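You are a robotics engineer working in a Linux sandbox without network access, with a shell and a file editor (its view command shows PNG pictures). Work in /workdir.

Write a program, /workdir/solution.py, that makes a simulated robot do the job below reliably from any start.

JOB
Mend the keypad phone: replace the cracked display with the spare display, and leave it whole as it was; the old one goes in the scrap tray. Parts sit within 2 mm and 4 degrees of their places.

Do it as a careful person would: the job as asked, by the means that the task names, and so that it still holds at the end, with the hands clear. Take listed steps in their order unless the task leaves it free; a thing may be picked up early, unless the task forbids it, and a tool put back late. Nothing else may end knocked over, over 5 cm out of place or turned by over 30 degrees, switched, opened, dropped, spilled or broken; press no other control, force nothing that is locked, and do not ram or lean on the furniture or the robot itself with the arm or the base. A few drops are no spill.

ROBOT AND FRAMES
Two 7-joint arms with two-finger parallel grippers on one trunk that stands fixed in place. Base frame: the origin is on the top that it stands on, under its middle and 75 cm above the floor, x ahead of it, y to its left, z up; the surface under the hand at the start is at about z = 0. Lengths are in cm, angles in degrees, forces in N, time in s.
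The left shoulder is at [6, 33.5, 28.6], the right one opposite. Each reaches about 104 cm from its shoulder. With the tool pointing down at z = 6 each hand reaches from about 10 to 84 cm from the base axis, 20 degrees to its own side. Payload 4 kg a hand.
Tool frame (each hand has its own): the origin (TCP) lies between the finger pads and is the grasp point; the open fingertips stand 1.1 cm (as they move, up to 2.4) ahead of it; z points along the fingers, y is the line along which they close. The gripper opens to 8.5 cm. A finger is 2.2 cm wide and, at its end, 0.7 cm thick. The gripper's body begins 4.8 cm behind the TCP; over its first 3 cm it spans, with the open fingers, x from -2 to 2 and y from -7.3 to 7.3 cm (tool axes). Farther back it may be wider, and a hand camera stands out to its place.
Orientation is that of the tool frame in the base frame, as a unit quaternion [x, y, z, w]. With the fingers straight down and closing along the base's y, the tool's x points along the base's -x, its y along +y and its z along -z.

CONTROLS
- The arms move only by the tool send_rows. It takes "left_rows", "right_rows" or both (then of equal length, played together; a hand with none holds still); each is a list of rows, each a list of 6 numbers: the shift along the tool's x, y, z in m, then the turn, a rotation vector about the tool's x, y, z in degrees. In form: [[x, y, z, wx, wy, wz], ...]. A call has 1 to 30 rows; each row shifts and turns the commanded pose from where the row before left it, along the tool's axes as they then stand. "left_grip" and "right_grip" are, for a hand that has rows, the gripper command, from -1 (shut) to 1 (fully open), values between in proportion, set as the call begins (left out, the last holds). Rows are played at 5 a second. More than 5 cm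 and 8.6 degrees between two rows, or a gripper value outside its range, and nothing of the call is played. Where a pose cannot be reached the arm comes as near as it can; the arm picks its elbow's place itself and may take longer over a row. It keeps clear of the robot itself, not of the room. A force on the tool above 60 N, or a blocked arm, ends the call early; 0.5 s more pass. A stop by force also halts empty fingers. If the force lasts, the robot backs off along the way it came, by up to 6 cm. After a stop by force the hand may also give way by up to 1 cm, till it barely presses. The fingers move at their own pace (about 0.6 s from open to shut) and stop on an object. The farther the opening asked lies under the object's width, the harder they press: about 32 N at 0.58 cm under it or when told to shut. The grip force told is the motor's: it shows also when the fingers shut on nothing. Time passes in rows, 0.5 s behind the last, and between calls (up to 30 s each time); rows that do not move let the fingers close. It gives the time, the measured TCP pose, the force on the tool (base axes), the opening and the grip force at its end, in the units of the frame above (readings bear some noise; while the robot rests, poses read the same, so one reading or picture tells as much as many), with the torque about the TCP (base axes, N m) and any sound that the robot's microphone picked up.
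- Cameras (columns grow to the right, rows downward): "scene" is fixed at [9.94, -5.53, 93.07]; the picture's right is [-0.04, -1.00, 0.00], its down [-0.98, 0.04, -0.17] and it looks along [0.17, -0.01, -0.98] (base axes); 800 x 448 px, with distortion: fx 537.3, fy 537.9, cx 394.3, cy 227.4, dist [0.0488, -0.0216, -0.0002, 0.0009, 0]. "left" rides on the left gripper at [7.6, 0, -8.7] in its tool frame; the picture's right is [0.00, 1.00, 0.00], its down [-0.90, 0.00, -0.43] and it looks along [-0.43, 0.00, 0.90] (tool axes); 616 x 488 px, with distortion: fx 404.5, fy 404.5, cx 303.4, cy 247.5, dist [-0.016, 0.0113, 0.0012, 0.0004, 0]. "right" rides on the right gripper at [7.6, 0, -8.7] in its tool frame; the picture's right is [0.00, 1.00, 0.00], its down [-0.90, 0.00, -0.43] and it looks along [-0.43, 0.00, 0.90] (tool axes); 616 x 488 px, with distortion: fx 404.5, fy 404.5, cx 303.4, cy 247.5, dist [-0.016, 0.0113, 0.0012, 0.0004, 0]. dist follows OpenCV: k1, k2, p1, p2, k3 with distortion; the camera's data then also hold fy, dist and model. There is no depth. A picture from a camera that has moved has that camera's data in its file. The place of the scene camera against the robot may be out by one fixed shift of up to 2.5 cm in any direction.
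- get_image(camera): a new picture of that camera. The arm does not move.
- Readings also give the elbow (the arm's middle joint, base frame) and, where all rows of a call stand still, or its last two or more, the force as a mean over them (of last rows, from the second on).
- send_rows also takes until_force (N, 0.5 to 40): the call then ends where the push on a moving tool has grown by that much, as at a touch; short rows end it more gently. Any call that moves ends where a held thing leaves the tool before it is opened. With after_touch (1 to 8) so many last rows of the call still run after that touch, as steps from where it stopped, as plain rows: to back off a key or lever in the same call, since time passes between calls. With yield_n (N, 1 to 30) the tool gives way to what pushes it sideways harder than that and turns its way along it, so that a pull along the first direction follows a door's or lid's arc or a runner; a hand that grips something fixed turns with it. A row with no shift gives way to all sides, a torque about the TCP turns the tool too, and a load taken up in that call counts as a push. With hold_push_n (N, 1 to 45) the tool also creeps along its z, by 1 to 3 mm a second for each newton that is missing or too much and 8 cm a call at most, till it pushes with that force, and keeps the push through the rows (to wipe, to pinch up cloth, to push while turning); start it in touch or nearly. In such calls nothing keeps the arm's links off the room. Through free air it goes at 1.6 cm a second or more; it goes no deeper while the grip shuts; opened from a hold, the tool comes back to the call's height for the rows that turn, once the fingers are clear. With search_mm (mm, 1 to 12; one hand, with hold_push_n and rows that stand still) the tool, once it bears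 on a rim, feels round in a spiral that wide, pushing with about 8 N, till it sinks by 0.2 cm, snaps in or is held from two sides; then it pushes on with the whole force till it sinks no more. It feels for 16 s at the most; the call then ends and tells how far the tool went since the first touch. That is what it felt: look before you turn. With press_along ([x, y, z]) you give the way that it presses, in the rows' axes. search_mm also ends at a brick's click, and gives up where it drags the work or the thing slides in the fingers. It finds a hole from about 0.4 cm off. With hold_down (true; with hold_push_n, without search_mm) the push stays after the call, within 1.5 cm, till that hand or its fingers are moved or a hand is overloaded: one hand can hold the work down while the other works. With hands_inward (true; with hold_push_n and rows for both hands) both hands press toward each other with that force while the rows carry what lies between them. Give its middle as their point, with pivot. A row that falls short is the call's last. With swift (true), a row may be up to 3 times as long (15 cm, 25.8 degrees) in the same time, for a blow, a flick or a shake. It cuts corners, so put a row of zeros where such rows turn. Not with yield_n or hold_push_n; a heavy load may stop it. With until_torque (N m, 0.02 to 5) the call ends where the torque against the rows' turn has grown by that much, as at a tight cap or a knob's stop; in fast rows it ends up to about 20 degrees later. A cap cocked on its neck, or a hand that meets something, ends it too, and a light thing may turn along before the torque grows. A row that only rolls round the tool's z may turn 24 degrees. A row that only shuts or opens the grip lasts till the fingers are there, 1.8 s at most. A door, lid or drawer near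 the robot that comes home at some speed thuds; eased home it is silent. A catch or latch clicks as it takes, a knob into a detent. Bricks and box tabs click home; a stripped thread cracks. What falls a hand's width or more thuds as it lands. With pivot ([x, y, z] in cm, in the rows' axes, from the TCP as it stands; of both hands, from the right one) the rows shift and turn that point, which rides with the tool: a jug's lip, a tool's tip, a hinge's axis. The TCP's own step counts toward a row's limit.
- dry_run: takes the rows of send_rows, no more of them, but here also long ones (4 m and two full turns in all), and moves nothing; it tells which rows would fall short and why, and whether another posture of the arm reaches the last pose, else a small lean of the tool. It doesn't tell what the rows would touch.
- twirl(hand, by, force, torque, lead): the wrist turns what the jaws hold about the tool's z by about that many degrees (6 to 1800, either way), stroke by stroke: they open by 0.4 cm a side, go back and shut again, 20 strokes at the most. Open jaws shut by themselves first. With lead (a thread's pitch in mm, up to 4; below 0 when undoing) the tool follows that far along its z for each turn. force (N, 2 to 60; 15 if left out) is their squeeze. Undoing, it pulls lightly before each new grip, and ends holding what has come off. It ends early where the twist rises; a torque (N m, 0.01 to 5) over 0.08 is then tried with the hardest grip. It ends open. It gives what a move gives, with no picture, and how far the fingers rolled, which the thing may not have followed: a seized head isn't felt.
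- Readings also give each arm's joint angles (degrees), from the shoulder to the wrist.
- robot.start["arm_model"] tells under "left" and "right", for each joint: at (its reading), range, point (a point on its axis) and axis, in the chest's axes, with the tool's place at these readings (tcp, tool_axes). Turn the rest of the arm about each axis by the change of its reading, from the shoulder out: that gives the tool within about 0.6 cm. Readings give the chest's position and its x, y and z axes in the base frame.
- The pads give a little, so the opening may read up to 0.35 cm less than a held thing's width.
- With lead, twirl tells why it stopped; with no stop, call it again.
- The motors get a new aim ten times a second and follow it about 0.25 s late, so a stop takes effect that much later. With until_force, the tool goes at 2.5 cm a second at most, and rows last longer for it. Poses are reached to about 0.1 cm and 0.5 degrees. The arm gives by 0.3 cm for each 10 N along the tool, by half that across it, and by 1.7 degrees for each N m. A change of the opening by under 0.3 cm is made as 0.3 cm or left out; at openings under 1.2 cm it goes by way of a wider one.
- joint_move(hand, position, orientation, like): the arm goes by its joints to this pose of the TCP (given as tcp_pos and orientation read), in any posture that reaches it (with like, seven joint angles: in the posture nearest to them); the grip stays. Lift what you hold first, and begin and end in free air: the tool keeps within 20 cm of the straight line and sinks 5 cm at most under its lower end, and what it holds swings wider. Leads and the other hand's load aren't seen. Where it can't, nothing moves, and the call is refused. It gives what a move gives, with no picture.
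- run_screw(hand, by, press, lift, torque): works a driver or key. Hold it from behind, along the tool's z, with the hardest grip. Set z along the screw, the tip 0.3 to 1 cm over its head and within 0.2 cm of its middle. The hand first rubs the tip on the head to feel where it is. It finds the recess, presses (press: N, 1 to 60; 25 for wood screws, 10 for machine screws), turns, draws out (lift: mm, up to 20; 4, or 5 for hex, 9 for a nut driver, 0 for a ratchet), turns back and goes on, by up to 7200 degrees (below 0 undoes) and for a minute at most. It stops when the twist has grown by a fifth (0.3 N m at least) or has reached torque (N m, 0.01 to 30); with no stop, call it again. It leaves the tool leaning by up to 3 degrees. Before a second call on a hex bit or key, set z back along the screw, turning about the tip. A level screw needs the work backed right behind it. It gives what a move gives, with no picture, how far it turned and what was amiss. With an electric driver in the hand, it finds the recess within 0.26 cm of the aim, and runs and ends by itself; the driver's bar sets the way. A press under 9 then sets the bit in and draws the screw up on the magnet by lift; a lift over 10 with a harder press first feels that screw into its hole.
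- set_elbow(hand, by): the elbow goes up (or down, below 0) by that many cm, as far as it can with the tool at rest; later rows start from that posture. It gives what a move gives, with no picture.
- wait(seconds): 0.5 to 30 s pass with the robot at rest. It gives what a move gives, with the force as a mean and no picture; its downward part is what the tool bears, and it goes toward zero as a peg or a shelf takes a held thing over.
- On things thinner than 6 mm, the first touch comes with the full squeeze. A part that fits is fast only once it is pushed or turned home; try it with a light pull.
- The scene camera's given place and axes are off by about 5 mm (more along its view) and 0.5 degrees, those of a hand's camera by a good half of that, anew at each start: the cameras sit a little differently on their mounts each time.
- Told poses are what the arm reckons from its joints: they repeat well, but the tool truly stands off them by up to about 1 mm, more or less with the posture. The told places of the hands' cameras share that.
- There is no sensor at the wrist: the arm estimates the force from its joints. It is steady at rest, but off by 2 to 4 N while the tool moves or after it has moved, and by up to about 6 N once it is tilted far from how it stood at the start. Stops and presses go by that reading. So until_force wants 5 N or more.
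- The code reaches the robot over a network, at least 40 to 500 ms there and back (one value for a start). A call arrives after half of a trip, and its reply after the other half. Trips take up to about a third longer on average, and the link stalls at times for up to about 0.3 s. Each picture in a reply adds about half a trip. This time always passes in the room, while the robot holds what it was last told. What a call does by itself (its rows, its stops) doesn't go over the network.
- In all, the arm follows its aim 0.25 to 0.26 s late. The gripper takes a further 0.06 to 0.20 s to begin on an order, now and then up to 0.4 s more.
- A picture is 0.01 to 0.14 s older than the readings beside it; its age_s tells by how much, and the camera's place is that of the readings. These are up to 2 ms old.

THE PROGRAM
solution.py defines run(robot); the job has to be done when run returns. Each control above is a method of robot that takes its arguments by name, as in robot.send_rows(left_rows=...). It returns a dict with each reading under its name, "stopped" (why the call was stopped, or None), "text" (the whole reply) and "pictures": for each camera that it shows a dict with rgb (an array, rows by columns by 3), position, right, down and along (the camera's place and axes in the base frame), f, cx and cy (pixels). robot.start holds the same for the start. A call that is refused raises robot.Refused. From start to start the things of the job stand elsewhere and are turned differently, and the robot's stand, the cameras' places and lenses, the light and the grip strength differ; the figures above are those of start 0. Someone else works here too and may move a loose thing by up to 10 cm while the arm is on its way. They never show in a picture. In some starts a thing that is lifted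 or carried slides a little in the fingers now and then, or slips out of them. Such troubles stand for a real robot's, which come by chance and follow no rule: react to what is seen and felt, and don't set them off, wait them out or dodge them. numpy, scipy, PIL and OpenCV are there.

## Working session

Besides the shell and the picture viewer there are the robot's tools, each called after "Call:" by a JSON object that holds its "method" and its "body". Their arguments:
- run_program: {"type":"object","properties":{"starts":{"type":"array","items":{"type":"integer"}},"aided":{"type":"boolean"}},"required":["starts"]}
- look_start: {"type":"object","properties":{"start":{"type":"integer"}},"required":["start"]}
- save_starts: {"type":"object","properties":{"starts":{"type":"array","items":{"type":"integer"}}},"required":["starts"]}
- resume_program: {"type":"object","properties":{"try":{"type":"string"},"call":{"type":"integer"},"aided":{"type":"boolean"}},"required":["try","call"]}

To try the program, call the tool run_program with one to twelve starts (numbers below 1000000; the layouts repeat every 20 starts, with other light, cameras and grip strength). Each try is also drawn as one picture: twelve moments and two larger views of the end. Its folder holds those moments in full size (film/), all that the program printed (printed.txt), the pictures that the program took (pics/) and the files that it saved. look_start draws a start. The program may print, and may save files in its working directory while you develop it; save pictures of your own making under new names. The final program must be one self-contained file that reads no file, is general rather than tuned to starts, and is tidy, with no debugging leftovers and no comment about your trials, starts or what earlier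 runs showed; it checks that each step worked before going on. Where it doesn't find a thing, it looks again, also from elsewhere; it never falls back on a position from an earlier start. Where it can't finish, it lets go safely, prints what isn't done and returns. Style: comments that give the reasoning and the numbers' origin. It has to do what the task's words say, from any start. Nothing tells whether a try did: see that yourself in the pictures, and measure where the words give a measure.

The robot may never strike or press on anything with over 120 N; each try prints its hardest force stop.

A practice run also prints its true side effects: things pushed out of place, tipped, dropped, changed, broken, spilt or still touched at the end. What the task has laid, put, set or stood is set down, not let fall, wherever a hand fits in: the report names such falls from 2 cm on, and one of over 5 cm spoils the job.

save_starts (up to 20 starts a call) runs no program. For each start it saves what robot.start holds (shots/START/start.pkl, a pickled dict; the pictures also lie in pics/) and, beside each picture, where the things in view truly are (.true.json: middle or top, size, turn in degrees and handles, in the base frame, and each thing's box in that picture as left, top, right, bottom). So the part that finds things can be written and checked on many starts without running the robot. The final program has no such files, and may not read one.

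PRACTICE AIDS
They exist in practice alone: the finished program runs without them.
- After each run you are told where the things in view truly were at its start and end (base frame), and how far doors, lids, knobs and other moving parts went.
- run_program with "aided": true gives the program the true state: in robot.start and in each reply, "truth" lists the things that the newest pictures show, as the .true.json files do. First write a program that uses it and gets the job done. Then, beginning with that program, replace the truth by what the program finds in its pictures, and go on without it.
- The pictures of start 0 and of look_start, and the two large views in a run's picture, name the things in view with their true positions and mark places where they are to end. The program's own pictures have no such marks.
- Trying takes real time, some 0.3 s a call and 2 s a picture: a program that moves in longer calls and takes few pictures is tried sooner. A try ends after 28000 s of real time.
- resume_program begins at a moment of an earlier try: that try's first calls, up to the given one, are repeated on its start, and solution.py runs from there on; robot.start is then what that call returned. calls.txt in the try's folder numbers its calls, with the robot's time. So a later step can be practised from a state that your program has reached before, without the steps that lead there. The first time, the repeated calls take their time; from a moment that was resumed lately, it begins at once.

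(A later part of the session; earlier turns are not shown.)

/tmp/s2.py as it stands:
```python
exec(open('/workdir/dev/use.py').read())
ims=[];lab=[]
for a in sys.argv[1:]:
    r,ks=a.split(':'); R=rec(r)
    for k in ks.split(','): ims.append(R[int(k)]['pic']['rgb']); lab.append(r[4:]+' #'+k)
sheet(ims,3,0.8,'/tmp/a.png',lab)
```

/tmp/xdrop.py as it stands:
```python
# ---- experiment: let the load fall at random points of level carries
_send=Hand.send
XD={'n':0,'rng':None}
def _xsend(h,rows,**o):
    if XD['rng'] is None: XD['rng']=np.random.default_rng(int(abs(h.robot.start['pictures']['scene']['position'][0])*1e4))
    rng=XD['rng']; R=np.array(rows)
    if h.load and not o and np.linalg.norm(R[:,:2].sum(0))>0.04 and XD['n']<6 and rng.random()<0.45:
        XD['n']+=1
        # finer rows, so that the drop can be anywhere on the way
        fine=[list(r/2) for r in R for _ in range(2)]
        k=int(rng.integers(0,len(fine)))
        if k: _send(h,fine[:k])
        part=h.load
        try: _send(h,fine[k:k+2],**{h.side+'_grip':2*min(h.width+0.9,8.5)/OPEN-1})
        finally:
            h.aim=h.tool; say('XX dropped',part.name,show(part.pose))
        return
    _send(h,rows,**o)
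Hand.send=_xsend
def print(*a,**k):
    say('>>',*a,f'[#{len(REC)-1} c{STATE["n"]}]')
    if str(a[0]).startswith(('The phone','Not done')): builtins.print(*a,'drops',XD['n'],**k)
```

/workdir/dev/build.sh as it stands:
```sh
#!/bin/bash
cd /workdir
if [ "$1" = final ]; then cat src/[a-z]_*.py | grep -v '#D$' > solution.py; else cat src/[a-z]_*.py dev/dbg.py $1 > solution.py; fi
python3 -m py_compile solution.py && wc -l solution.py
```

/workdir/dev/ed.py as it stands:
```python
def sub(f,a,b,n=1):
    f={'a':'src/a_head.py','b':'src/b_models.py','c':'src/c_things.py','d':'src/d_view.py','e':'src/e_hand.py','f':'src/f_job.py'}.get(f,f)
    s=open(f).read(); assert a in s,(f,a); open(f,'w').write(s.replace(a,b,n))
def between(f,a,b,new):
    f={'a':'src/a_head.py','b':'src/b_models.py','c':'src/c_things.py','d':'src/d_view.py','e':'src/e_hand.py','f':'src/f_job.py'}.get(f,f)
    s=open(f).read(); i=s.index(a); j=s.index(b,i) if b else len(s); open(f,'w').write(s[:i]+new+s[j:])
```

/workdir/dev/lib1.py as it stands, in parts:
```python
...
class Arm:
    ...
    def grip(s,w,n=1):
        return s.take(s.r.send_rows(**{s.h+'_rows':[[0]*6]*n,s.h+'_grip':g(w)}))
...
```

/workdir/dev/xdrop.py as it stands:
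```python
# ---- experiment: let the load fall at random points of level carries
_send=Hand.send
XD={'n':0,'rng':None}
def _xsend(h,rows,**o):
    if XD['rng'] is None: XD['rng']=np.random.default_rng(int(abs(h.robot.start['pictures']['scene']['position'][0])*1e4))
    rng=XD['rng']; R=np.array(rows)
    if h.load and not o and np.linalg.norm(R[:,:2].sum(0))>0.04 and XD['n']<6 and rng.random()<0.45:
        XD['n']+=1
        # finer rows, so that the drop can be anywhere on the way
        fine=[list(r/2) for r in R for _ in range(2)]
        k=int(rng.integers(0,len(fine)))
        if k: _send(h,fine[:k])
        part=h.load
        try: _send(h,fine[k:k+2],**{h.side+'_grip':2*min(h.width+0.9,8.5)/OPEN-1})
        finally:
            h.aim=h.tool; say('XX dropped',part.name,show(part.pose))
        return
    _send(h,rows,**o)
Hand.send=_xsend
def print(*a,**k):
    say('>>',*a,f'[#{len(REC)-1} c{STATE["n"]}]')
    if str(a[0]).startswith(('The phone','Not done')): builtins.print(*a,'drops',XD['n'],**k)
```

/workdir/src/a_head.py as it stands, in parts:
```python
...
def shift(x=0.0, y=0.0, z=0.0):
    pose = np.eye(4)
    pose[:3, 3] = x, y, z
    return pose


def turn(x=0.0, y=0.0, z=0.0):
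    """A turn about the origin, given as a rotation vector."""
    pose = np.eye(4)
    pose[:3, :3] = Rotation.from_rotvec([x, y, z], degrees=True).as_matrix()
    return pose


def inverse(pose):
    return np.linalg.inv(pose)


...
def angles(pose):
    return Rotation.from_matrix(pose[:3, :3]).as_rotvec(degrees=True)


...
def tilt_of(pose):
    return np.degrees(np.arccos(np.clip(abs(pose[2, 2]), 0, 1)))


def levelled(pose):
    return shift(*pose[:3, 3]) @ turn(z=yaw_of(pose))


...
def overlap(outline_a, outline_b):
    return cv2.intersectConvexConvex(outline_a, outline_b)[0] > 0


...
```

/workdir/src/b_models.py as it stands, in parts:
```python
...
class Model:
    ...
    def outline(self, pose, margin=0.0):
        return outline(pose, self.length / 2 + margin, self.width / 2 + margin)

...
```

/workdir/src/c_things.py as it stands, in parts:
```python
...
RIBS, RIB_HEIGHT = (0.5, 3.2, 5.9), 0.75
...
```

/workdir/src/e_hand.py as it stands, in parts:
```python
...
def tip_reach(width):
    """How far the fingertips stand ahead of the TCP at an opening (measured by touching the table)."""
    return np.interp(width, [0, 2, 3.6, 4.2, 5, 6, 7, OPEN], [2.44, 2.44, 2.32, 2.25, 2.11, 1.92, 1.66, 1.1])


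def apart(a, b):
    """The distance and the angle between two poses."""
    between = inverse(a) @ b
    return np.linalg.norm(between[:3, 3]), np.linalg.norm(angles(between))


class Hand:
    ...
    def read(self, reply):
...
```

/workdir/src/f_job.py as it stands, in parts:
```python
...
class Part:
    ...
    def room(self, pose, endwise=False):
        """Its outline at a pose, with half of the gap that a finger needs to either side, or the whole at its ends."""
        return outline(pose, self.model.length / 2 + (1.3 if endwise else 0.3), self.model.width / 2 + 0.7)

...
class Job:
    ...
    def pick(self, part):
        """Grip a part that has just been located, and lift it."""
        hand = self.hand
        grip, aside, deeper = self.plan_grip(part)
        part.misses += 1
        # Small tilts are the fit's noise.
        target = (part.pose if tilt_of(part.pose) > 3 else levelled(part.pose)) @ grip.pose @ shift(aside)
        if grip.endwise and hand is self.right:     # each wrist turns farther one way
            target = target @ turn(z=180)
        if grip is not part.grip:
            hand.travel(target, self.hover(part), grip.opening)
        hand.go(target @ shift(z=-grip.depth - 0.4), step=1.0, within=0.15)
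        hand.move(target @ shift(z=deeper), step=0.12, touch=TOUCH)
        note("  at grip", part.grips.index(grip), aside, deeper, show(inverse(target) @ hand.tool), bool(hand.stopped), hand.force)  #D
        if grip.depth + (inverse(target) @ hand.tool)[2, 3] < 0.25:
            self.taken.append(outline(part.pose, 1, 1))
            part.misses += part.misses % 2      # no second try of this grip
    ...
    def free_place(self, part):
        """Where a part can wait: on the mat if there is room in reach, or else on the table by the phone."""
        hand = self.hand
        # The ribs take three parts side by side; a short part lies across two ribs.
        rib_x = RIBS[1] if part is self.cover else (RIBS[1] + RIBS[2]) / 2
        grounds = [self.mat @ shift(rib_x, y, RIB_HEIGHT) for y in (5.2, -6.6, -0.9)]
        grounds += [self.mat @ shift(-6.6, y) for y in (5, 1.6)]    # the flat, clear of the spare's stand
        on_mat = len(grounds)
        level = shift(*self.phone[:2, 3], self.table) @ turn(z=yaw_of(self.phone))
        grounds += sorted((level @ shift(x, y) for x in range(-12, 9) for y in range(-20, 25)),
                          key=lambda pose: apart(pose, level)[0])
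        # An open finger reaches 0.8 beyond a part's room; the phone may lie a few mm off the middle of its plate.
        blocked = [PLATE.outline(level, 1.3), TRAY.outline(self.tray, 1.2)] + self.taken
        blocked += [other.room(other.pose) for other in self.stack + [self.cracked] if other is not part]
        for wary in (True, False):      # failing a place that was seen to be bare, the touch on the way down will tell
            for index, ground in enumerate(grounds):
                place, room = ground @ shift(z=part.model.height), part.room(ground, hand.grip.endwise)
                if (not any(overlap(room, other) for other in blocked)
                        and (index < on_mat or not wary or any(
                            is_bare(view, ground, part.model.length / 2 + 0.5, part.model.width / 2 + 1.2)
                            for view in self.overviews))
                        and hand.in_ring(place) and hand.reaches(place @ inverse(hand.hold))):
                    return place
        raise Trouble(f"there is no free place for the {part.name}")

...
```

View /workdir/runs/064_start22/film.png

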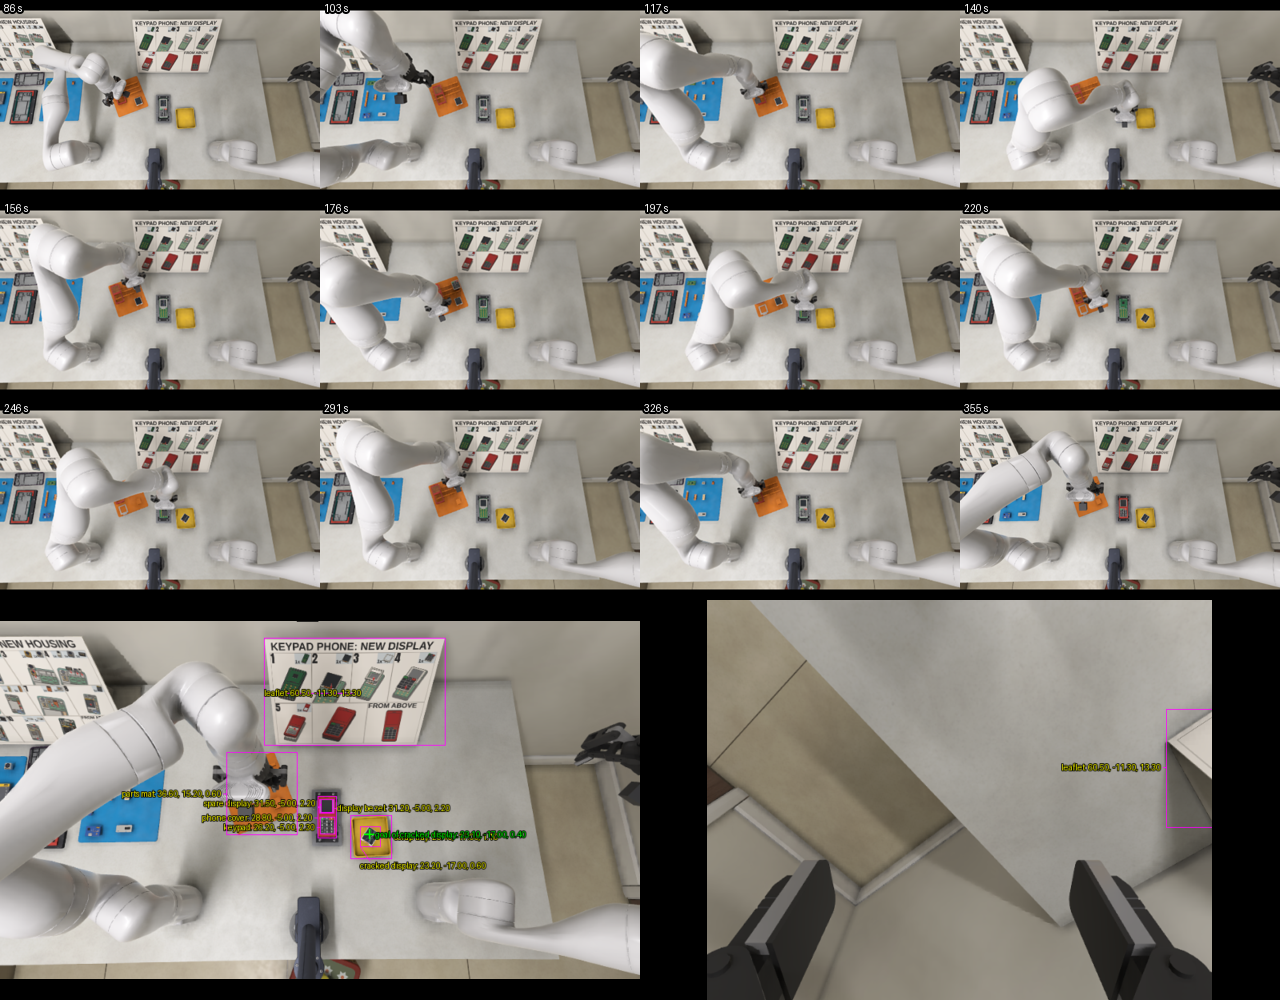

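```bash
cd /workdir; dev/build.sh dev/xdrop.py
```

```text
1402 solution.py
```

Call:
{"method": "run_program", "body": {"starts": [21,24,26,28,30,31,33,35,37,39], "aided": true}}

```text
start 21: the program ran to its end; ended at 342 s after 250 calls; force stops 0; side effects: none; picture: runs/065_start21/film.png
truly, at the start (base frame, cm): spare display middle [21.8, 12.2, 1.3], turned -85.0 degrees; keypad middle [26.2, -5.0, 2.3], turned -90.0 degrees; display bezel middle [31.3, -5.0, 2.2], turned -90.0 degrees; phone cover middle [28.8, -5.0, 2.2], turned -90.0 degrees; cracked display middle [31.5, -5.0, 2.2], turned -90.0 degrees; scrap top [25.2, -22.2, 0.4], turned -66.0 degrees; leaflet middle [55.9, -4.3, 13.3], turned -85.0 degrees; keypad phone middle [28.8, -5.0, 1.5], turned -90.0 degrees; parts mat middle [26.9, 17.1, 0.6], turned -85.0 degrees; scrap tray middle [25.2, -22.2, 1.1], turned -66.0 degrees
truly, at the end (base frame, cm): spare display middle [31.5, -5.0, 2.2], turned -90.0 degrees; keypad middle [26.2, -5.0, 2.3], turned -90.0 degrees; display bezel middle [31.3, -5.0, 2.2], turned -90.0 degrees; phone cover middle [28.8, -5.0, 2.2], turned -90.0 degrees; cracked display middle [25.3, -22.3, 0.6], turned -125.0 degrees; scrap top [25.2, -22.2, 0.4], turned -65.0 degrees; parts mat middle [26.9, 17.1, 0.6], turned -85.0 degrees; keypad phone middle [28.8, -5.0, 1.5], turned -90.0 degrees; leaflet middle [55.9, -4.3, 13.3], turned -85.0 degrees; scrap tray middle [25.2, -22.2, 1.1], turned -65.0 degrees
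The phone is whole again with the spare display, and the cracked one is in the scrap tray. drops 2

start 24: the program ran to its end; ended at 272 s after 191 calls; force stops 0; side effects: none; picture: runs/065_start24/film.png
truly, at the start (base frame, cm): spare display middle [19.0, 9.1, 1.3], turned -90.0 degrees; keypad middle [26.2, -5.0, 2.3], turned -90.0 degrees; display bezel middle [31.3, -5.0, 2.2], turned -90.0 degrees; phone cover middle [28.8, -5.0, 2.2], turned -90.0 degrees; cracked display middle [31.5, -5.0, 2.2], turned -90.0 degrees; scrap top [21.2, -19.0, 0.4], turned -103.0 degrees; leaflet middle [57.6, 1.8, 13.3], turned -90.0 degrees; parts mat middle [24.5, 13.6, 0.6], turned -90.0 degrees; keypad phone middle [28.8, -5.0, 1.5], turned -90.0 degrees; scrap tray middle [21.2, -19.0, 1.1], turned -103.0 degrees; shield can middle [44.5, 47.2, 1.2], turned -90.0 degrees
truly, at the end (base frame, cm): spare display middle [18.9, 9.2, 1.3], turned -90.0 degrees; keypad middle [28.7, 7.3, 1.4], turned -85.0 degrees; display bezel middle [30.1, 4.4, 1.1], turned -65.0 degrees; phone cover middle [27.6, 19.0, 1.4], turned -90.0 degrees; cracked display middle [31.5, -5.0, 2.2], turned -90.0 degrees; scrap top [21.2, -19.0, 0.4], turned -103.0 degrees; parts mat middle [24.4, 13.7, 0.6], turned -90.0 degrees; keypad phone middle [28.8, -5.0, 1.5], turned -90.0 degrees; leaflet middle [57.6, 1.8, 13.3], turned -90.0 degrees; scrap tray middle [21.2, -19.0, 1.1], turned -103.0 degrees
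Not done: gave up trying to take off the bezel. drops 3

start 26: the program ran to its end; ended at 484 s after 394 calls; force stops 1, the hardest at 60 N; side effects: none; picture: runs/065_start26/film.png
truly, at the start (base frame, cm): spare display middle [20.4, 11.8, 1.3], turned -115.0 degrees; keypad middle [21.2, -5.0, 2.3], turned -90.0 degrees; display bezel middle [26.3, -5.0, 2.2], turned -90.0 degrees; phone cover middle [23.8, -5.0, 2.2], turned -90.0 degrees; cracked display middle [26.5, -5.0, 2.2], turned -90.0 degrees; scrap top [23.3, -16.3, 0.4], turned 104.0 degrees; leaflet middle [53.6, -1.7, 13.3], turned -86.0 degrees; parts mat middle [27.3, 13.5, 0.6], turned -115.0 degrees; scrap tray middle [23.3, -16.3, 1.1], turned 104.0 degrees; keypad phone middle [23.8, -5.0, 1.5], turned -90.0 degrees; shield can middle [39.5, 47.2, 1.2], turned -90.0 degrees
truly, at the end (base frame, cm): spare display middle [26.5, -5.0, 2.2], turned -90.0 degrees; keypad middle [21.3, -5.0, 2.4], turned -90.0 degrees; display bezel middle [26.3, -5.0, 2.2], turned -90.0 degrees; phone cover middle [23.8, -5.0, 2.2], turned -90.0 degrees; cracked display middle [24.2, -13.6, 0.6], turned -77.0 degrees; scrap top [23.3, -16.3, 0.4], turned 104.0 degrees; parts mat middle [27.3, 13.4, 0.6], turned -115.0 degrees; keypad phone middle [23.8, -5.0, 1.5], turned -90.0 degrees; leaflet middle [53.6, -1.7, 13.3], turned -86.0 degrees; scrap tray middle [23.3, -16.3, 1.1], turned 104.0 degrees
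The phone is whole again with the spare display, and the cracked one is in the scrap tray. drops 6

start 28: the program ran to its end; ended at 268 s after 130 calls; force stops 0; side effects: none; picture: runs/065_start28/film.png
truly, at the start (base frame, cm): spare display middle [11.8, 9.7, 1.3], turned -101.0 degrees; keypad middle [21.2, -5.0, 2.3], turned -90.0 degrees; display bezel middle [26.3, -5.0, 2.2], turned -90.0 degrees; phone cover middle [23.8, -5.0, 2.2], turned -90.0 degrees; cracked display middle [26.5, -5.0, 2.2], turned -90.0 degrees; scrap top [28.4, -26.2, 0.4], turned -70.0 degrees; leaflet middle [52.8, 0.1, 13.3], turned -90.0 degrees; scrap tray middle [28.4, -26.2, 1.1], turned -70.0 degrees; keypad phone middle [23.8, -5.0, 1.5], turned -90.0 degrees; parts mat middle [18.1, 13.1, 0.6], turned -101.0 degrees
truly, at the end (base frame, cm): spare display middle [11.8, 9.7, 1.3], turned -101.0 degrees; keypad middle [21.2, -5.0, 2.3], turned -90.0 degrees; display bezel middle [26.2, -5.0, 2.2], turned -90.0 degrees; phone cover middle [22.6, -0.9, 1.8], turned -87.0 degrees; cracked display middle [26.5, -5.0, 2.2], turned -90.0 degrees; scrap top [28.4, -26.2, 0.4], turned -70.0 degrees; parts mat middle [18.1, 13.1, 0.6], turned -101.0 degrees; keypad phone middle [23.8, -5.0, 1.5], turned -90.0 degrees; leaflet middle [52.8, 0.1, 13.3], turned -90.0 degrees
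Not done: gave up trying to take off the cover. drops 1

start 30: the program ran to its end; ended at 421 s after 351 calls; force stops 0; side effects: none; picture: runs/065_start30/film.png
truly, at the start (base frame, cm): spare display middle [19.6, 14.8, 1.3], turned -121.0 degrees; keypad middle [26.2, -5.0, 2.3], turned -90.0 degrees; display bezel middle [31.3, -5.0, 2.2], turned -90.0 degrees; phone cover middle [28.8, -5.0, 2.2], turned -90.0 degrees; cracked display middle [31.5, -5.0, 2.2], turned -90.0 degrees; scrap top [34.1, -21.2, 0.4], turned -109.0 degrees; leaflet middle [57.2, -12.4, 13.3], turned -94.0 degrees; scrap tray middle [34.1, -21.2, 1.1], turned -109.0 degrees; keypad phone middle [28.8, -5.0, 1.5], turned -90.0 degrees; parts mat middle [26.6, 15.8, 0.6], turned -121.0 degrees
truly, at the end (base frame, cm): spare display middle [31.6, -5.0, 2.2], turned -90.0 degrees; keypad middle [26.3, -5.1, 2.4], turned -90.0 degrees; display bezel middle [31.3, -5.0, 2.2], turned -90.0 degrees; phone cover middle [28.8, -5.0, 2.2], turned -90.0 degrees; cracked display middle [34.3, -21.2, 0.6], turned -121.0 degrees; scrap top [34.1, -21.2, 0.4], turned -109.0 degrees; parts mat middle [26.8, 15.6, 0.6], turned -121.0 degrees; keypad phone middle [28.8, -5.0, 1.5], turned -90.0 degrees; leaflet middle [57.2, -12.4, 13.3], turned -94.0 degrees; scrap tray middle [34.1, -21.2, 1.1], turned -109.0 degrees
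The phone is whole again with the spare display, and the cracked one is in the scrap tray. drops 6

start 31: the program ran to its end; ended at 353 s after 237 calls; force stops 0; side effects: none; picture: runs/065_start31/film.png
truly, at the start (base frame, cm): keypad middle [21.2, -10.0, 2.3], turned -90.0 degrees; display bezel middle [26.3, -10.0, 2.2], turned -90.0 degrees; phone cover middle [23.8, -10.0, 2.2], turned -90.0 degrees; cracked display middle [26.5, -10.0, 2.2], turned -90.0 degrees; scrap top [27.2, -23.9, 0.4], turned -115.0 degrees; leaflet middle [51.9, -1.1, 13.3], turned -91.0 degrees; scrap tray middle [27.2, -23.9, 1.1], turned -115.0 degrees
truly, at the end (base frame, cm): spare display middle [26.5, -10.0, 2.2], turned -90.0 degrees; keypad middle [21.3, -10.0, 2.3], turned -90.0 degrees; display bezel middle [26.3, -10.0, 2.2], turned -90.0 degrees; phone cover middle [23.8, -10.0, 2.2], turned -90.0 degrees; cracked display middle [25.9, -20.4, 0.6], turned -114.0 degrees; scrap top [27.2, -23.9, 0.4], turned -115.0 degrees; parts mat middle [23.9, 8.3, 0.6], turned -103.0 degrees; leaflet middle [51.9, -1.1, 13.3], turned -91.0 degrees; keypad phone middle [23.8, -10.0, 1.5], turned -90.0 degrees; scrap tray middle [27.2, -23.9, 1.1], turned -115.0 degrees
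The phone is whole again with the spare display, and the cracked one is in the scrap tray. drops 3

start 33: the program ran to its end; ended at 563 s after 330 calls; force stops 0; side effects: none; picture: runs/065_start33/film.png
truly, at the start (base frame, cm): spare display middle [15.1, 6.7, 1.3], turned -70.0 degrees; keypad middle [21.2, -5.0, 2.3], turned -90.0 degrees; display bezel middle [26.3, -5.0, 2.2], turned -90.0 degrees; phone cover middle [23.8, -5.0, 2.2], turned -90.0 degrees; cracked display middle [26.5, -5.0, 2.2], turned -90.0 degrees; scrap top [13.5, -17.5, 0.4], turned -80.0 degrees; leaflet middle [52.7, -0.7, 13.3], turned -92.0 degrees
truly, at the end (base frame, cm): spare display middle [26.5, -5.0, 2.2], turned -90.0 degrees; keypad middle [21.3, -5.0, 2.3], turned -90.0 degrees; display bezel middle [26.3, -5.0, 2.2], turned -90.0 degrees; phone cover middle [23.8, -5.0, 2.2], turned -90.0 degrees; cracked display middle [13.6, -17.7, 0.6], turned -131.0 degrees; scrap top [13.5, -17.6, 0.4], turned -80.0 degrees; parts mat middle [18.7, 12.8, 0.6], turned -70.0 degrees; keypad phone middle [23.8, -5.0, 1.5], turned -90.0 degrees; leaflet middle [52.7, -0.7, 13.3], turned -92.0 degrees; scrap tray middle [13.5, -17.6, 1.1], turned -80.0 degrees
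The phone is whole again with the spare display, and the cracked one is in the scrap tray. drops 6

start 35: the program ran to its end; ended at 446 s after 329 calls; force stops 0; side effects: none; picture: runs/065_start35/film.png
truly, at the start (base frame, cm): spare display middle [25.1, 12.0, 1.3], turned -95.0 degrees; keypad middle [26.2, -5.0, 2.3], turned -90.0 degrees; display bezel middle [31.3, -5.0, 2.2], turned -90.0 degrees; phone cover middle [28.8, -5.0, 2.2], turned -90.0 degrees; cracked display middle [31.5, -5.0, 2.2], turned -90.0 degrees; scrap top [35.6, -27.4, 0.4], turned -114.0 degrees; leaflet middle [57.2, -15.4, 13.3], turned -85.0 degrees; scrap tray middle [35.6, -27.4, 1.1], turned -114.0 degrees; parts mat middle [31.0, 16.0, 0.6], turned -95.0 degrees; keypad phone middle [28.8, -5.0, 1.5], turned -90.0 degrees
truly, at the end (base frame, cm): spare display middle [31.5, -5.0, 2.2], turned -90.0 degrees; keypad middle [26.3, -5.0, 2.3], turned -90.0 degrees; display bezel middle [31.3, -5.0, 2.2], turned -90.0 degrees; phone cover middle [28.8, -5.0, 2.2], turned -90.0 degrees; cracked display middle [34.8, -24.4, 0.6], turned -121.0 degrees; scrap top [35.6, -27.4, 0.4], turned -114.0 degrees; parts mat middle [31.0, 16.0, 0.6], turned -95.0 degrees; keypad phone middle [28.8, -5.0, 1.5], turned -90.0 degrees; leaflet middle [57.2, -15.4, 13.3], turned -85.0 degrees
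The phone is whole again with the spare display, and the cracked one is in the scrap tray. drops 6

start 37: the program ran to its end; ended at 351 s after 253 calls; force stops 0; side effects: none; picture: runs/065_start37/film.png
truly, at the start (base frame, cm): spare display middle [27.2, 11.0, 1.3], turned -106.0 degrees; keypad middle [26.2, -5.0, 2.3], turned -90.0 degrees; display bezel middle [31.3, -5.0, 2.2], turned -90.0 degrees; phone cover middle [28.8, -5.0, 2.2], turned -90.0 degrees; cracked display middle [31.5, -5.0, 2.2], turned -90.0 degrees; scrap top [23.2, -27.5, 0.4], turned -69.0 degrees; leaflet middle [58.1, -10.1, 13.3], turned -87.0 degrees; parts mat middle [33.7, 13.9, 0.6], turned -106.0 degrees; keypad phone middle [28.8, -5.0, 1.5], turned -90.0 degrees; scrap tray middle [23.2, -27.5, 1.1], turned -69.0 degrees
truly, at the end (base frame, cm): spare display middle [31.6, -5.0, 2.2], turned -90.0 degrees; keypad middle [26.3, -5.0, 2.3], turned -90.0 degrees; display bezel middle [31.3, -5.0, 2.2], turned -90.0 degrees; phone cover middle [28.8, -5.0, 2.2], turned -90.0 degrees; cracked display middle [23.3, -27.6, 0.6], turned -127.0 degrees; scrap top [23.2, -27.5, 0.4], turned -69.0 degrees; parts mat middle [33.7, 13.9, 0.6], turned -106.0 degrees; keypad phone middle [28.8, -5.0, 1.5], turned -90.0 degrees; leaflet middle [58.1, -10.1, 13.3], turned -87.0 degrees; scrap tray middle [23.2, -27.5, 1.1], turned -69.0 degrees
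The phone is whole again with the spare display, and the cracked one is in the scrap tray. drops 3

start 39: the program ran to its end; ended at 424 s after 314 calls; force stops 0; side effects: none; picture: runs/065_start39/film.png
truly, at the start (base frame, cm): spare display middle [19.6, 8.9, 1.3], turned -123.0 degrees; keypad middle [26.2, -10.0, 2.3], turned -90.0 degrees; display bezel middle [31.3, -10.0, 2.2], turned -90.0 degrees; phone cover middle [28.8, -10.0, 2.2], turned -90.0 degrees; cracked display middle [31.5, -10.0, 2.2], turned -90.0 degrees; scrap top [32.0, -31.3, 0.4], turned -126.0 degrees; leaflet middle [56.4, -1.6, 13.3], turned -90.0 degrees; scrap tray middle [32.0, -31.3, 1.1], turned -126.0 degrees; parts mat middle [26.6, 9.6, 0.6], turned -123.0 degrees
truly, at the end (base frame, cm): spare display middle [31.5, -10.0, 2.2], turned -90.0 degrees; keypad middle [26.2, -10.0, 2.3], turned -90.0 degrees; display bezel middle [31.3, -10.0, 2.2], turned -90.0 degrees; phone cover middle [28.8, -10.0, 2.2], turned -90.0 degrees; cracked display middle [32.2, -31.5, 0.6], turned -123.0 degrees; scrap top [32.0, -31.3, 0.4], turned -126.0 degrees; parts mat middle [26.6, 9.6, 0.6], turned -123.0 degrees; keypad phone middle [28.8, -10.0, 1.5], turned -90.0 degrees; leaflet middle [56.4, -1.6, 13.3], turned -90.0 degrees; scrap tray middle [32.0, -31.3, 1.1], turned -126.0 degrees; shield can middle [44.5, 42.2, 1.2], turned -90.0 degrees
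The phone is whole again with the spare display, and the cracked one is in the scrap tray. drops 6
```

```bash
cd /workdir; echo == 28; awk '/XX dropped/{f=1} f' runs/065_start28/log.txt | grep -v "      mv\|^STEP\|flat?" | cut -c1-170 | head -34; echo == 24; awk '/STEP take off the bezel/{f=1} f' runs/065_start24/log.txt | grep -v "      mv\|^STEP\|flat?\|    #" | cut -c1-170 | head -44; echo == 26; grep -B7 -A4 "stopped:" runs/065_start26/log.txt | cut -c1-200
```

```text
== 28
XX dropped cover [22.001  0.478  4.175 -0.557 -0.155 -5.791]
>> take off the cover: the cover slipped out of the fingers [#12 c37]
    #13 c40 COVER ['0.83/1.00', '0.83/1.00', '0.61/1.00']
    #14 c42 COVER ['0.89/1.00', '0.89/1.00', '0.89/1.00']
  located cover [ 22.694  -0.678   2.138 -34.447  -0.574   2.702] TRUE [22.6, -0.9, 1.8] 3 t35
>> take off the cover: the hand ended 1.1 cm and 16 degrees short of its aim [#14 c47]
  POSTURE 87.2 [ 29.97   20.06   38.03    0.    179.885  -0.18 ]
    #15 c51 COVER ['0.89/1.00', '0.88/1.00', '0.88/1.00']
  located cover [ 22.716  -0.689   2.102 -34.409  -0.58    2.706] TRUE [22.6, -0.9, 1.8] 3 t35
>> take off the cover: the hand ended 1.1 cm and 16 degrees short of its aim [#15 c55]
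  POSTURE 87.3 [  30.01    20.04    37.95     0.18  -179.771   -0.   ]
    #16 c59 COVER ['0.86/1.00', '0.86/1.00', '0.86/1.00']
  located cover [ 22.67   -0.667   2.101 -34.515  -0.558   2.694] TRUE [22.6, -0.9, 1.8] 3 t35
>> take off the cover: the hand ended 0.6 cm and 6 degrees short of its aim [#16 c63]
  POSTURE 87.1 [ 30.04   20.09   38.05    0.18  179.656   0.18 ]
    #17 c67 COVER ['0.89/1.00', '0.88/1.00', '0.88/1.00']
  located cover [ 22.669  -0.684   2.077 -34.379  -0.471   2.679] TRUE [22.6, -0.9, 1.8] 3 t35
>> take off the cover: the hand ended 0.5 cm and 5 degrees short of its aim [#17 c71]
  POSTURE 87.2 [ 30.03   20.01   37.99   -0.36  179.885   0.   ]
    #18 c75 COVER ['0.89/1.00', '0.89/1.00', '0.88/1.00']
  located cover [ 22.679  -0.694   2.109 -34.503  -0.512   2.717] TRUE [22.6, -0.9, 1.8] 3 t35
>> take off the cover: the hand ended 0.2 cm and 2 degrees short of its aim [#18 c80]
  POSTURE 87.3 [ 29.97  19.99  38.07  -0.36 179.77   0.18]
    #19 c84 COVER ['0.89/1.00', '0.89/1.00', '0.88/1.00']
  located cover [ 22.683  -0.675   2.119 -34.336  -0.462   2.68 ] TRUE [22.6, -0.9, 1.8] 3 t35
>> take off the cover: the hand ended 0.3 cm and 2 degrees short of its aim [#19 c88]
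  POSTURE 87.2 [  30.      20.01    38.02     0.18  -179.885    0.36 ]
    #20 c92 COVER ['0.87/1.00', '0.86/1.00', '0.86/1.00']
  located cover [ 22.684  -0.672   2.129 -34.527  -0.487   2.667] TRUE [22.6, -0.9, 1.8] 3 t35
>> take off the cover: the hand ended 0.8 cm and 8 degrees short of its aim [#20 c96]
  POSTURE 87.2 [  30.      19.93    38.01     0.36  -179.999    0.36 ]
    #21 c100 COVER ['0.86/1.00', '0.86/1.00', '0.86/1.00']
  located cover [ 22.694  -0.672   2.139 -34.588  -0.548   2.828] TRUE [22.6, -0.9, 1.8] 3 t35
>> take off the cover: the hand ended 0.7 cm and 8 degrees short of its aim [#21 c104]
== 24
  located bezel [31.621 -5.071  2.439  0.077 -0.194  0.127] TRUE [31.3, -5.0, 2.2] 0 t0
  on phone [ 0.    -0.002  0.004  0.049 -0.227  0.03 ] phone [28.925 -5.073  1.994  0.029  0.033  0.098]
  first heights [-0.008 -0.005  0.012  0.015]
  at grip 0 0 0.0 [ 0.001  0.001 -0.008  0.229 -0.114  0.242] False [ 1.1 -1.2  1.1]
  gripped 4.29 24.7 [ 0.6 -1.   0.7]
    < heard: pop >
  hold [-0.017  0.004 -0.031 -0.037  0.234 -0.122] 4.29  TRUE [31.3, -5.0, 3.6] 0 t0
XX dropped bezel [30.396  3.787  3.827 -0.266  0.12  -0.237]
>> take off the bezel: the bezel slipped out of the fingers [#18 c72]
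  located bezel [ 30.882   1.105   0.903 -14.348  -0.188  -0.099] TRUE [30.5, 1.1, 0.8] 0 t14
  at grip 3 0 0.12 [-0.039  0.017  0.163  0.218  0.033  0.01 ] False [ 1.7 -0.4  1.4]
  gripped 0.49 38.9 [ 1.5 -0.4  1.4]
  hold [-0.039  0.091  0.269  0.098  2.992  0.31 ] 0.49  TRUE [30.6, 1.8, 4.3] 0 t15
XX dropped bezel [30.303  5.538  4.326 -9.712  1.956 -0.189]
>> take off the bezel: the bezel slipped out of the fingers [#22 c90]
  located bezel [31.14   1.522  0.405  0.111 -0.228  1.547] TRUE [30.8, 1.6, 0.2] 2 t0
  at grip 3 0 0.12 [ 0.012  0.009 -0.055  0.08   0.082  0.089] False [1.3 0.2 5.7]
  gripped 0.49 38.6 [-0.2 -1.   6. ]
  hold [-0.04   0.176  0.042 -0.117  0.216 -0.183] 0.49  TRUE [30.8, 2.0, 3.7] 2 t1
XX dropped bezel [30.101  7.391  3.838 -0.199  0.134  0.627]
>> take off the bezel: the bezel slipped out of the fingers [#26 c109]
  located keypad [29.154  7.001  1.789 -0.262 -0.032 -0.165] TRUE [29.1, 7.1, 1.4] 0 t0
  located bezel [30.19   4.456  1.738 26.686  7.043 20.117] TRUE [30.0, 4.5, 1.2] 21 t29
  at grip 0 0 -0.1 [ 0.019 -0.045 -0.105  0.411 -0.025  0.137] False [ 2.1 -0.6  0.4]
  gripped 3.53 0.9 [ 2.5 -0.8  1.8]
>> take off the bezel: the fingers closed badly on the bezel [#33 c129]
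  located bezel [30.101  4.651  1.718 26.34   7.222 21.519] TRUE [29.9, 4.7, 1.2] 23 t28
  at grip 0 0 0.0 [-0.005 -0.027 -0.047 -0.215  0.046  0.107] False [ 1.5 -1.6  1.7]
  gripped 3.57 1.0 [ 2.1 -0.8  6.6]
>> take off the bezel: the fingers closed badly on the bezel [#34 c136]
  located bezel [30.233  4.605  1.682 26.651  6.649 19.09 ] TRUE [30.0, 4.6, 1.2] 20 t28
  at grip 1 0 -0.1 [-0.033  0.014 -0.217  0.165  0.047 -0.184] False [ 3.7 -1.2  3.3]
>> take off the bezel: a finger landed on something beside the bezel [#35 c143]
  located keypad [29.137  7.126  1.816 -0.15   0.276 -1.979] TRUE [29.1, 7.2, 1.4] -2 t0
  located bezel [30.353  4.566  1.445 28.369  5.011 19.675] TRUE [30.0, 4.6, 1.2] 20 t28
  at grip 2 0 -0.1 [-0.053 -0.067 -0.471  0.198  0.054 -0.096] True [ 1.  -0.7  1.2]
>> take off the bezel: a finger landed on something beside the bezel [#38 c154]
  located bezel [30.332  4.605  1.418 27.745  4.931 19.819] TRUE [30.0, 4.6, 1.2] 20 t28
  at grip 3 0 -0.1 [ 0.136 -0.151 -0.342  0.262  0.06   0.096] True [ 3.6 -2.6  2. ]
>> take off the bezel: a finger landed on something beside the bezel [#39 c160]
  located bezel [30.417  4.37   1.359 25.311  5.648 24.402] TRUE [30.1, 4.4, 1.1] 25 t26
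  located bezel [30.407  4.372  1.35  25.381  5.823 24.575] TRUE [30.1, 4.4, 1.1] 25 t26
  at grip 0 0 -0.1 [ 0.028 -0.047 -0.276  0.109  0.021  0.014] False [ 1.3 -1.1  3.3]
>> take off the bezel: a finger landed on something beside the bezel [#41 c167]
== 26
```

```bash
cd /workdir; python3 /tmp/s2.py 065_start24:30,33,39 065_start28:13,14 062_start22:12; grep -n "STOP" runs/065_start26/log.txt | awk -F'[][]' '{print}' | grep -v "mv \[ *-\?0\.[0-9]* *-\?0\.[0-9]* *[0-9]" | cut -c1-200 | head; grep -n ">>" runs/065_start26/log.txt | cut -c1-140
```

```text
44:>> take off the cover: the cover slipped out of the fingers [#10 c34]
117:>> take off the bezel: the bezel slipped out of the fingers [#21 c85]
139:>> take off the bezel: the bezel slipped out of the fingers [#26 c103]
153:>> take off the bezel: the fingers closed badly on the bezel [#29 c114]
169:>> take off the bezel: the fingers closed badly on the bezel [#32 c125]
226:>> put the cracked display in the scrap tray: the cracked display slipped out of the fingers [#41 c164]
255:>> fit the spare display: the spare display slipped out of the fingers [#48 c186]
310:>> fit the bezel: the bezel slipped out of the fingers [#57 c218]
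333:>> fit the bezel: the bezel slipped out of the fingers [#61 c236]
360:>> fit the bezel: the place for the bezel was not as expected [#66 c257]
371:>> fit the spare display: the place for the bezel was not as expected [#67 c265]
380:>> fit the spare display: the place for the bezel was not as expected [#68 c271]
476:>> fit the bezel: the bezel is not down on its seat [#85 c328]
606:>> The phone is whole again with the spare display, and the cracked one is in the scrap tray. [#104 c394]
```

View /tmp/a.png

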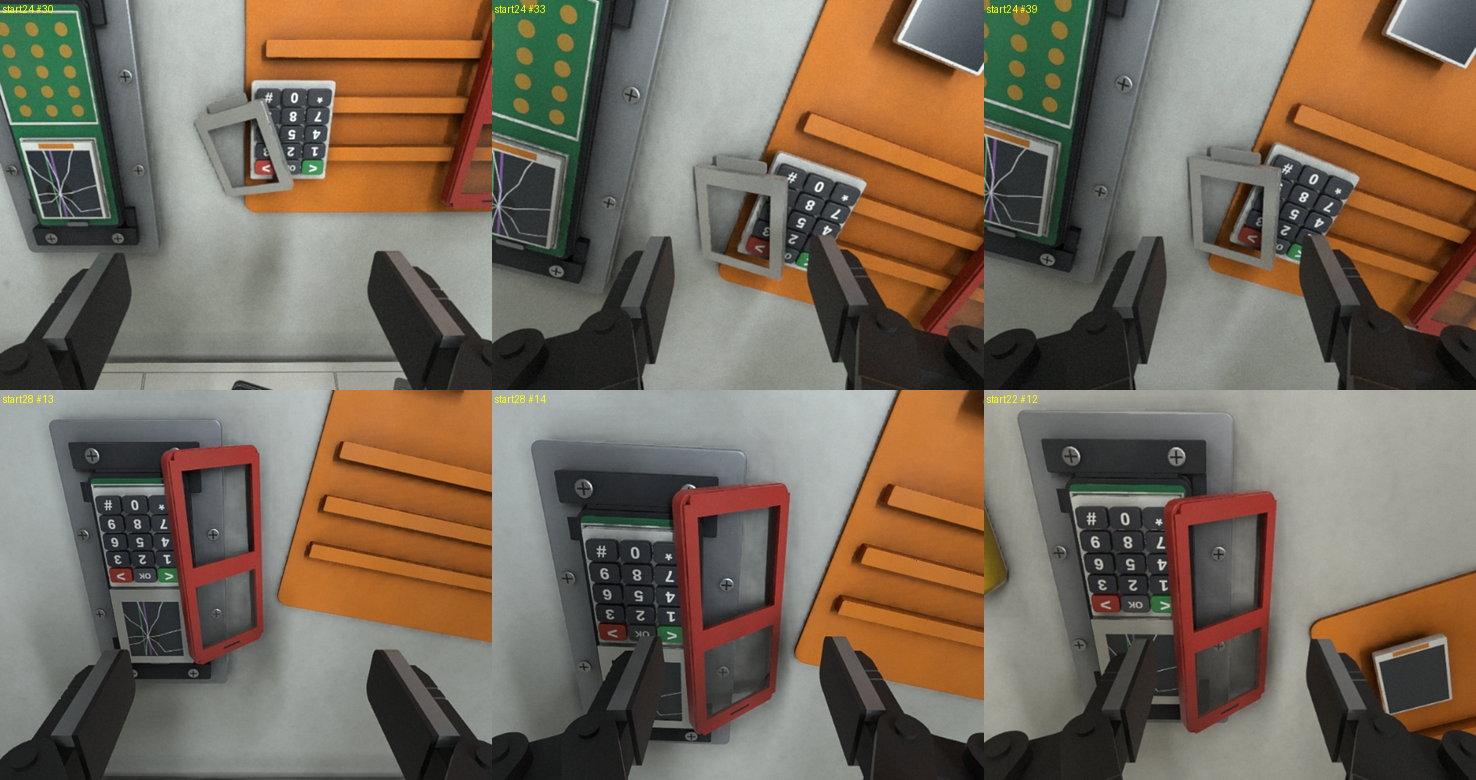

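```bash
cd /workdir; sed -n '333,392p' runs/065_start26/log.txt | cut -c1-190 | grep -v "flat?\|^STEP"; grep -n -i "force\|60" runs/065_start26/calls.txt | grep -v "^[0-9]*:[0-9]* [0-9.]* s [a-z_]*$" | head
```

```text
>> fit the bezel: the bezel slipped out of the fingers [#61 c236]
      mv [ 0.793  0.062 -4.434  0.    -0.     0.   ] err [ 0.072  0.071 -0.012  0.08   0.081  0.008] [-1.4  1.1  0. ] 
      mv [ 0.423  0.342  0.408 -7.443 -8.554 90.39 ] err [-0.012  0.023 -0.06   0.229  0.229 -0.229] [-0.6 -1.1 -1.2] 
    #62 c239 BEZEL ['0.92/1.00', '0.92/1.00', '0.60/1.00']
      mv [-0.766 -0.978  0.018 -0.069 -0.069  0.069] err [ 0.019 -0.007  0.07   0.115  0.229 -0.229] [-1.5  1.  -0.1] 
    #63 c241 BEZEL ['0.97/1.00', '0.97/1.00', '0.97/1.00']
      mv [ 1.883  0.05   3.99  -0.033 -0.07  -2.568] err [ 0.014  0.05  -0.019 -0.112 -0.117 -0.113] [-1.   1.1  1.2] 
    #64 c243 BEZEL ['0.95/1.00', '0.95/1.00', '0.95/1.00']
  located bezel [22.877  1.593  0.4    0.085 -0.02   2.677] TRUE [22.6, 1.6, 0.2] 3 t0
      mv [ 0.009  0.035 -0.349 -0.078 -0.082 -0.079] err [-0.046 -0.082 -0.025  0.115  0.003  0.114] [-1.5  0.5 -0.5] 
      mv [-0.17   1.813  0.015  0.077  0.116  0.038] err [ 0.05  -0.023  0.     0.003 -0.115  0.042] [-1.7 -0.2  0.2] 
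      mv [-0.013  0.007  3.42  -0.001  0.034 -0.013] err [0.006 0.055 0.09  0.    0.    0.042] [-1.3  1.2 -0.3] 
      mv [-0.002 -0.017  0.913 -0.    -0.    -0.013] err [ 0.081 -0.032 -0.13   0.     0.     0.042] [-1.4  1.1  0.4] STOP
  at grip 2 0 0.12 [ 0.081 -0.032 -0.01   0.     0.     0.042] True [-1.4  1.1  0.4]
  gripped 0.56 24.4 [-1.   0.6 -0.3]
      mv [-0.021  0.439 -0.1    0.     0.    -0.   ] err [-0.06   0.018  0.     0.     0.    -0.   ] [-1.6  0.9 -1.1] 
      mv [-0.  0. -1.  0.  0. -0.] err [-0.162  0.007 -0.01   0.003 -0.115 -0.   ] [-0.9  1.7 -0.5] 
      mv [-0.115  0.005 -2.277  0.002 -0.08  -0.   ] err [ 0.02   0.011  0.02   0.115  0.003 -0.   ] [-1.1  0.8 -0.2] 
    #65 c252 BEZEL ['0.83/0.50', '0.70/0.50', '0.69/0.51']
  hold [-0.087 -0.031  0.036  1.072  0.876 -0.399] 0.56  TRUE [22.6, 2.0, 3.6] 3 t0
      mv [ 0.887  2.15   0.006  1.058 -0.736  2.374] err [-0.04   0.05   0.014  0.073 -0.157 -0.082] [-1.8  1.6 -0.1] 
    #66 c255 BEZEL ['0.79/0.49', '0.63/0.64', '0.62/0.50']
  hold [-0.028 -0.01   0.007 -1.341 -0.372  0.023] 0.52  TRUE [21.6, 4.1, 3.7] 0 t2
      mv [ 0.014 -0.122 -0.023 -2.436  1.29   0.454] err [-0.042 -0.025  0.045  0.082 -0.025 -0.161] [-1.7  0.5 -1.6] 
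      mv [-0.005 -0.057  2.786 -0.024  0.007  0.048] err [ 0.03   0.055 -0.373  0.081 -0.026 -0.047] [-0.8 -0.1 -0.2] STOP
  lowered True [ 0.034  0.067 -0.873  0.081 -0.026 -0.047] [-0.8 -0.1 -0.2]
>> fit the bezel: the place for the bezel was not as expected [#66 c257]
      mv [ 0.015  0.053 -2.427  0.    -0.    -0.   ] err [ 0.06  -0.06   0.007 -0.    -0.115 -0.001] [-2.1  1.  -0.6] 
      mv [ 3.954 -0.027  0.02  -0.081  0.061  0.047] err [-0.072  0.038 -0.054  0.081 -0.254 -0.164] [-2.2  0.   0.3] 
    #67 c261 BEZEL ['0.72/0.63', '0.69/0.63', '0.68/0.64']
  hold [-0.036 -0.11  -0.274 -6.111  7.423 -3.13 ] 0.52  TRUE [17.6, 4.1, 3.8] 0 t2
      mv [-0.046  0.044 -0.775  0.057 -0.178 -0.115] err [-0.06  -0.09  -0.015 -0.     0.229  0.003] [-0.6  2.  -0.2] 
      mv [ 0.508 -0.128  0.366 -4.839 -7.579 -3.083] err [-0.007 -0.035  0.012 -0.086 -0.037  0.127] [-0.6  1.5 -0.7] 
      mv [ 0.372 -0.278  2.757  0.026  0.011 -0.038] err [ 0.011  0.015  0.025 -0.089  0.077  0.133] [-1.3  0.3  0.7] 
      mv [ 0.194 -0.159  1.471  0.027 -0.023 -0.04 ] err [-0.149  0.11  -0.633 -0.089  0.077  0.133] [-1.2  0.9  1. ] STOP
  lowered True [-0.017  0.008  0.352 -0.089  0.077  0.133] [-1.2  0.9  1. ]
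>> fit the spare display: the place for the bezel was not as expected [#67 c265]
      mv [-0.476  0.382 -3.605  0.    -0.     0.   ] err [ 0.013 -0.05  -0.001  0.122 -0.003  0.107] [ 0.1  1.1 -0.9] 
      mv [-4.081  3.708  0.939  0.052 -0.076 -0.165] err [ 0.04  -0.031 -0.004  0.033  0.074  0.24 ] [-1.1  1.   0. ] 
    #68 c269 BEZEL ['0.86/0.51', '0.63/0.62', '0.18/0.59']
  hold [ -0.073  -0.002   0.403 -12.761   5.78   -0.949] 0.52  TRUE [21.4, 8.0, 4.3] 2 t9
      mv [-0.205 -0.279  0.234 -6.54   1.301  2.604] err [-0.005 -0.057 -0.022 -0.116 -0.181 -0.007] [-1.  -0.7 -0.3] 
      mv [ 0.289 -0.6    2.723  0.035  0.054  0.002] err [ 0.017  0.062 -0.276 -0.002 -0.181 -0.013] [-2.   0.7  0.6] STOP
  lowered True [-0.059  0.227 -1.004 -0.002 -0.181 -0.013] [-2.   0.7  0.6]
>> fit the spare display: the place for the bezel was not as expected [#68 c271]
      mv [-0.264  0.554 -2.447 -0.    -0.     0.   ] err [-0.015 -0.01   0.044 -0.    -0.     0.   ] [-0.5 -0.8 -0.4] 
      mv [ 7.934 -3.676 -1.701  0.002  0.181  0.013] err [ 0.034 -0.014 -0.027 -0.454  0.145  0.162] [-0.3  0.7  0.1] 
    #69 c275 BEZEL ['0.88/0.52', '0.88/0.52', '0.89/0.46']
  hold [ -0.044  -0.019   0.347 -13.075   6.22   -1.4  ] 0.52  TRUE [13.5, 4.1, 4.0] 0 t5
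      mv [ 0.051  0.001 -0.008 -0.198 -0.433 -0.53 ] err [-0.056  0.025  0.012 -0.147  0.257  0.037] [-0.1  1.1  0.2] 
      mv [ 0.321 -0.638  2.708  0.044 -0.077 -0.011] err [ 0.004  0.017  0.003 -0.261  0.256  0.043] [-0.7 -0.5 -0.7] 
      mv [ 0.184 -0.388  1.642  0.078 -0.077 -0.013] err [-0.114  0.181 -1.058 -0.153  0.27  -0.077] [-0.9  0.8  1. ] STOP
  lowered True [-0.004 -0.044 -0.09  -0.153  0.27  -0.077] [-0.9  0.8  1. ]
      mv [-0.47   1.035 -4.286  0.341  0.004 -0.018] err [ 0.009  0.05   0.004  0.24   0.009 -0.011] [-1.2 -0.1 -1.2] 
      mv [-0.036 -1.559  0.038 12.798  5.976  1.365] err [ 0.002 -0.024 -0.08   0.115 -0.458  0.128] [-1.4  2.1 -0.8] 
    #70 c282 BEZEL ['0.96/1.00', '0.94/1.00', '0.58/1.00']
```

```bash
cd /workdir; python3 - <<'E'
exec(open('/workdir/dev/ed.py').read())
sub('f','''        if grip.endwise and hand is self.right:     # each wrist turns farther one way
''','''        if tilt_of(part.pose) > 20:     # too steep for the arm; half will do about the closing line, or on a bar
            upright = angles(inverse(target) @ levelled(part.pose) @ grip.pose) * (grip.width < 1, 1, 0)
            tips = shift(z=tip_reach(grip.width))
            target = target @ tips @ turn(*upright / 2) @ inverse(tips)
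        if grip.endwise and hand is self.right:     # each wrist turns farther one way
''')
sub('f','''        grounds += sorted((level @ shift(x, y) for x in range(-12, 9) for y in range(-20, 25)),
                          key=lambda pose: apart(pose, level)[0])
''','''        ribs = outline(self.mat @ shift(RIBS[1]), 3.5, 8.5)         # orange on orange, they hardly show
        around = (level @ shift(x, y) for x in range(-12, 9) for y in range(-20, 25))
        grounds += sorted((pose for pose in around if not overlap(part.room(pose), ribs)),
                          key=lambda pose: apart(pose, level)[0])
''')
E
grep -o "\[[ 0-9.-]*\] STOP\|\[[ 0-9.-]*\] *$" runs/065_start26/log.txt | tr -d '[]STOP' | awk 'NF==3 && ($3>12||$3<-12||$1>12||$1<-12||$2>12||$2<-12)' | head; grep -n "pressed\|pushed\|TOUCH bezel" runs/065_start26/log.txt | cut -c1-150
cp dev/xres.py /tmp/x.py; cat >> /tmp/x.py <<'E'

XS={'phone':(23.8,-5),'mat':(18.1,13.1,-11),'tray':(28.4,-26.2,20),'cover':('astray',(22,0.5,4,-6)),
'spare display':('stowed',(11.8,9.7,1.5,-11)),'step':1,'last':3}
E
dev/build.sh /tmp/x.py
```

```text
-2.3  7.9 14.8
446:  TOUCH bezel 0.044 [0.14  0.182 0.054 0.096] True
448:  pushed [ 0.006 -0.044  0.008  0.444  0.628  0.63 ]
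458:  pressed 24 [ 0.02  -0.055  0.104  0.098 -0.217  0.673]
468:  pressed 32 [-0.004 -0.065  0.127  0.111 -0.287  0.503]
508:  TOUCH bezel 0.012 [0.11  0.116 0.125 0.131] True
510:  pushed [ 0.001 -0.032  0.12   0.08  -0.057  0.16 ]
521:  pressed 24 [-0.012 -0.083  0.006 -0.126 -0.28   0.245]
596:  pushed [-0.009  0.029 -0.067 -0.185  0.474 -0.066]
1414 solution.py
```

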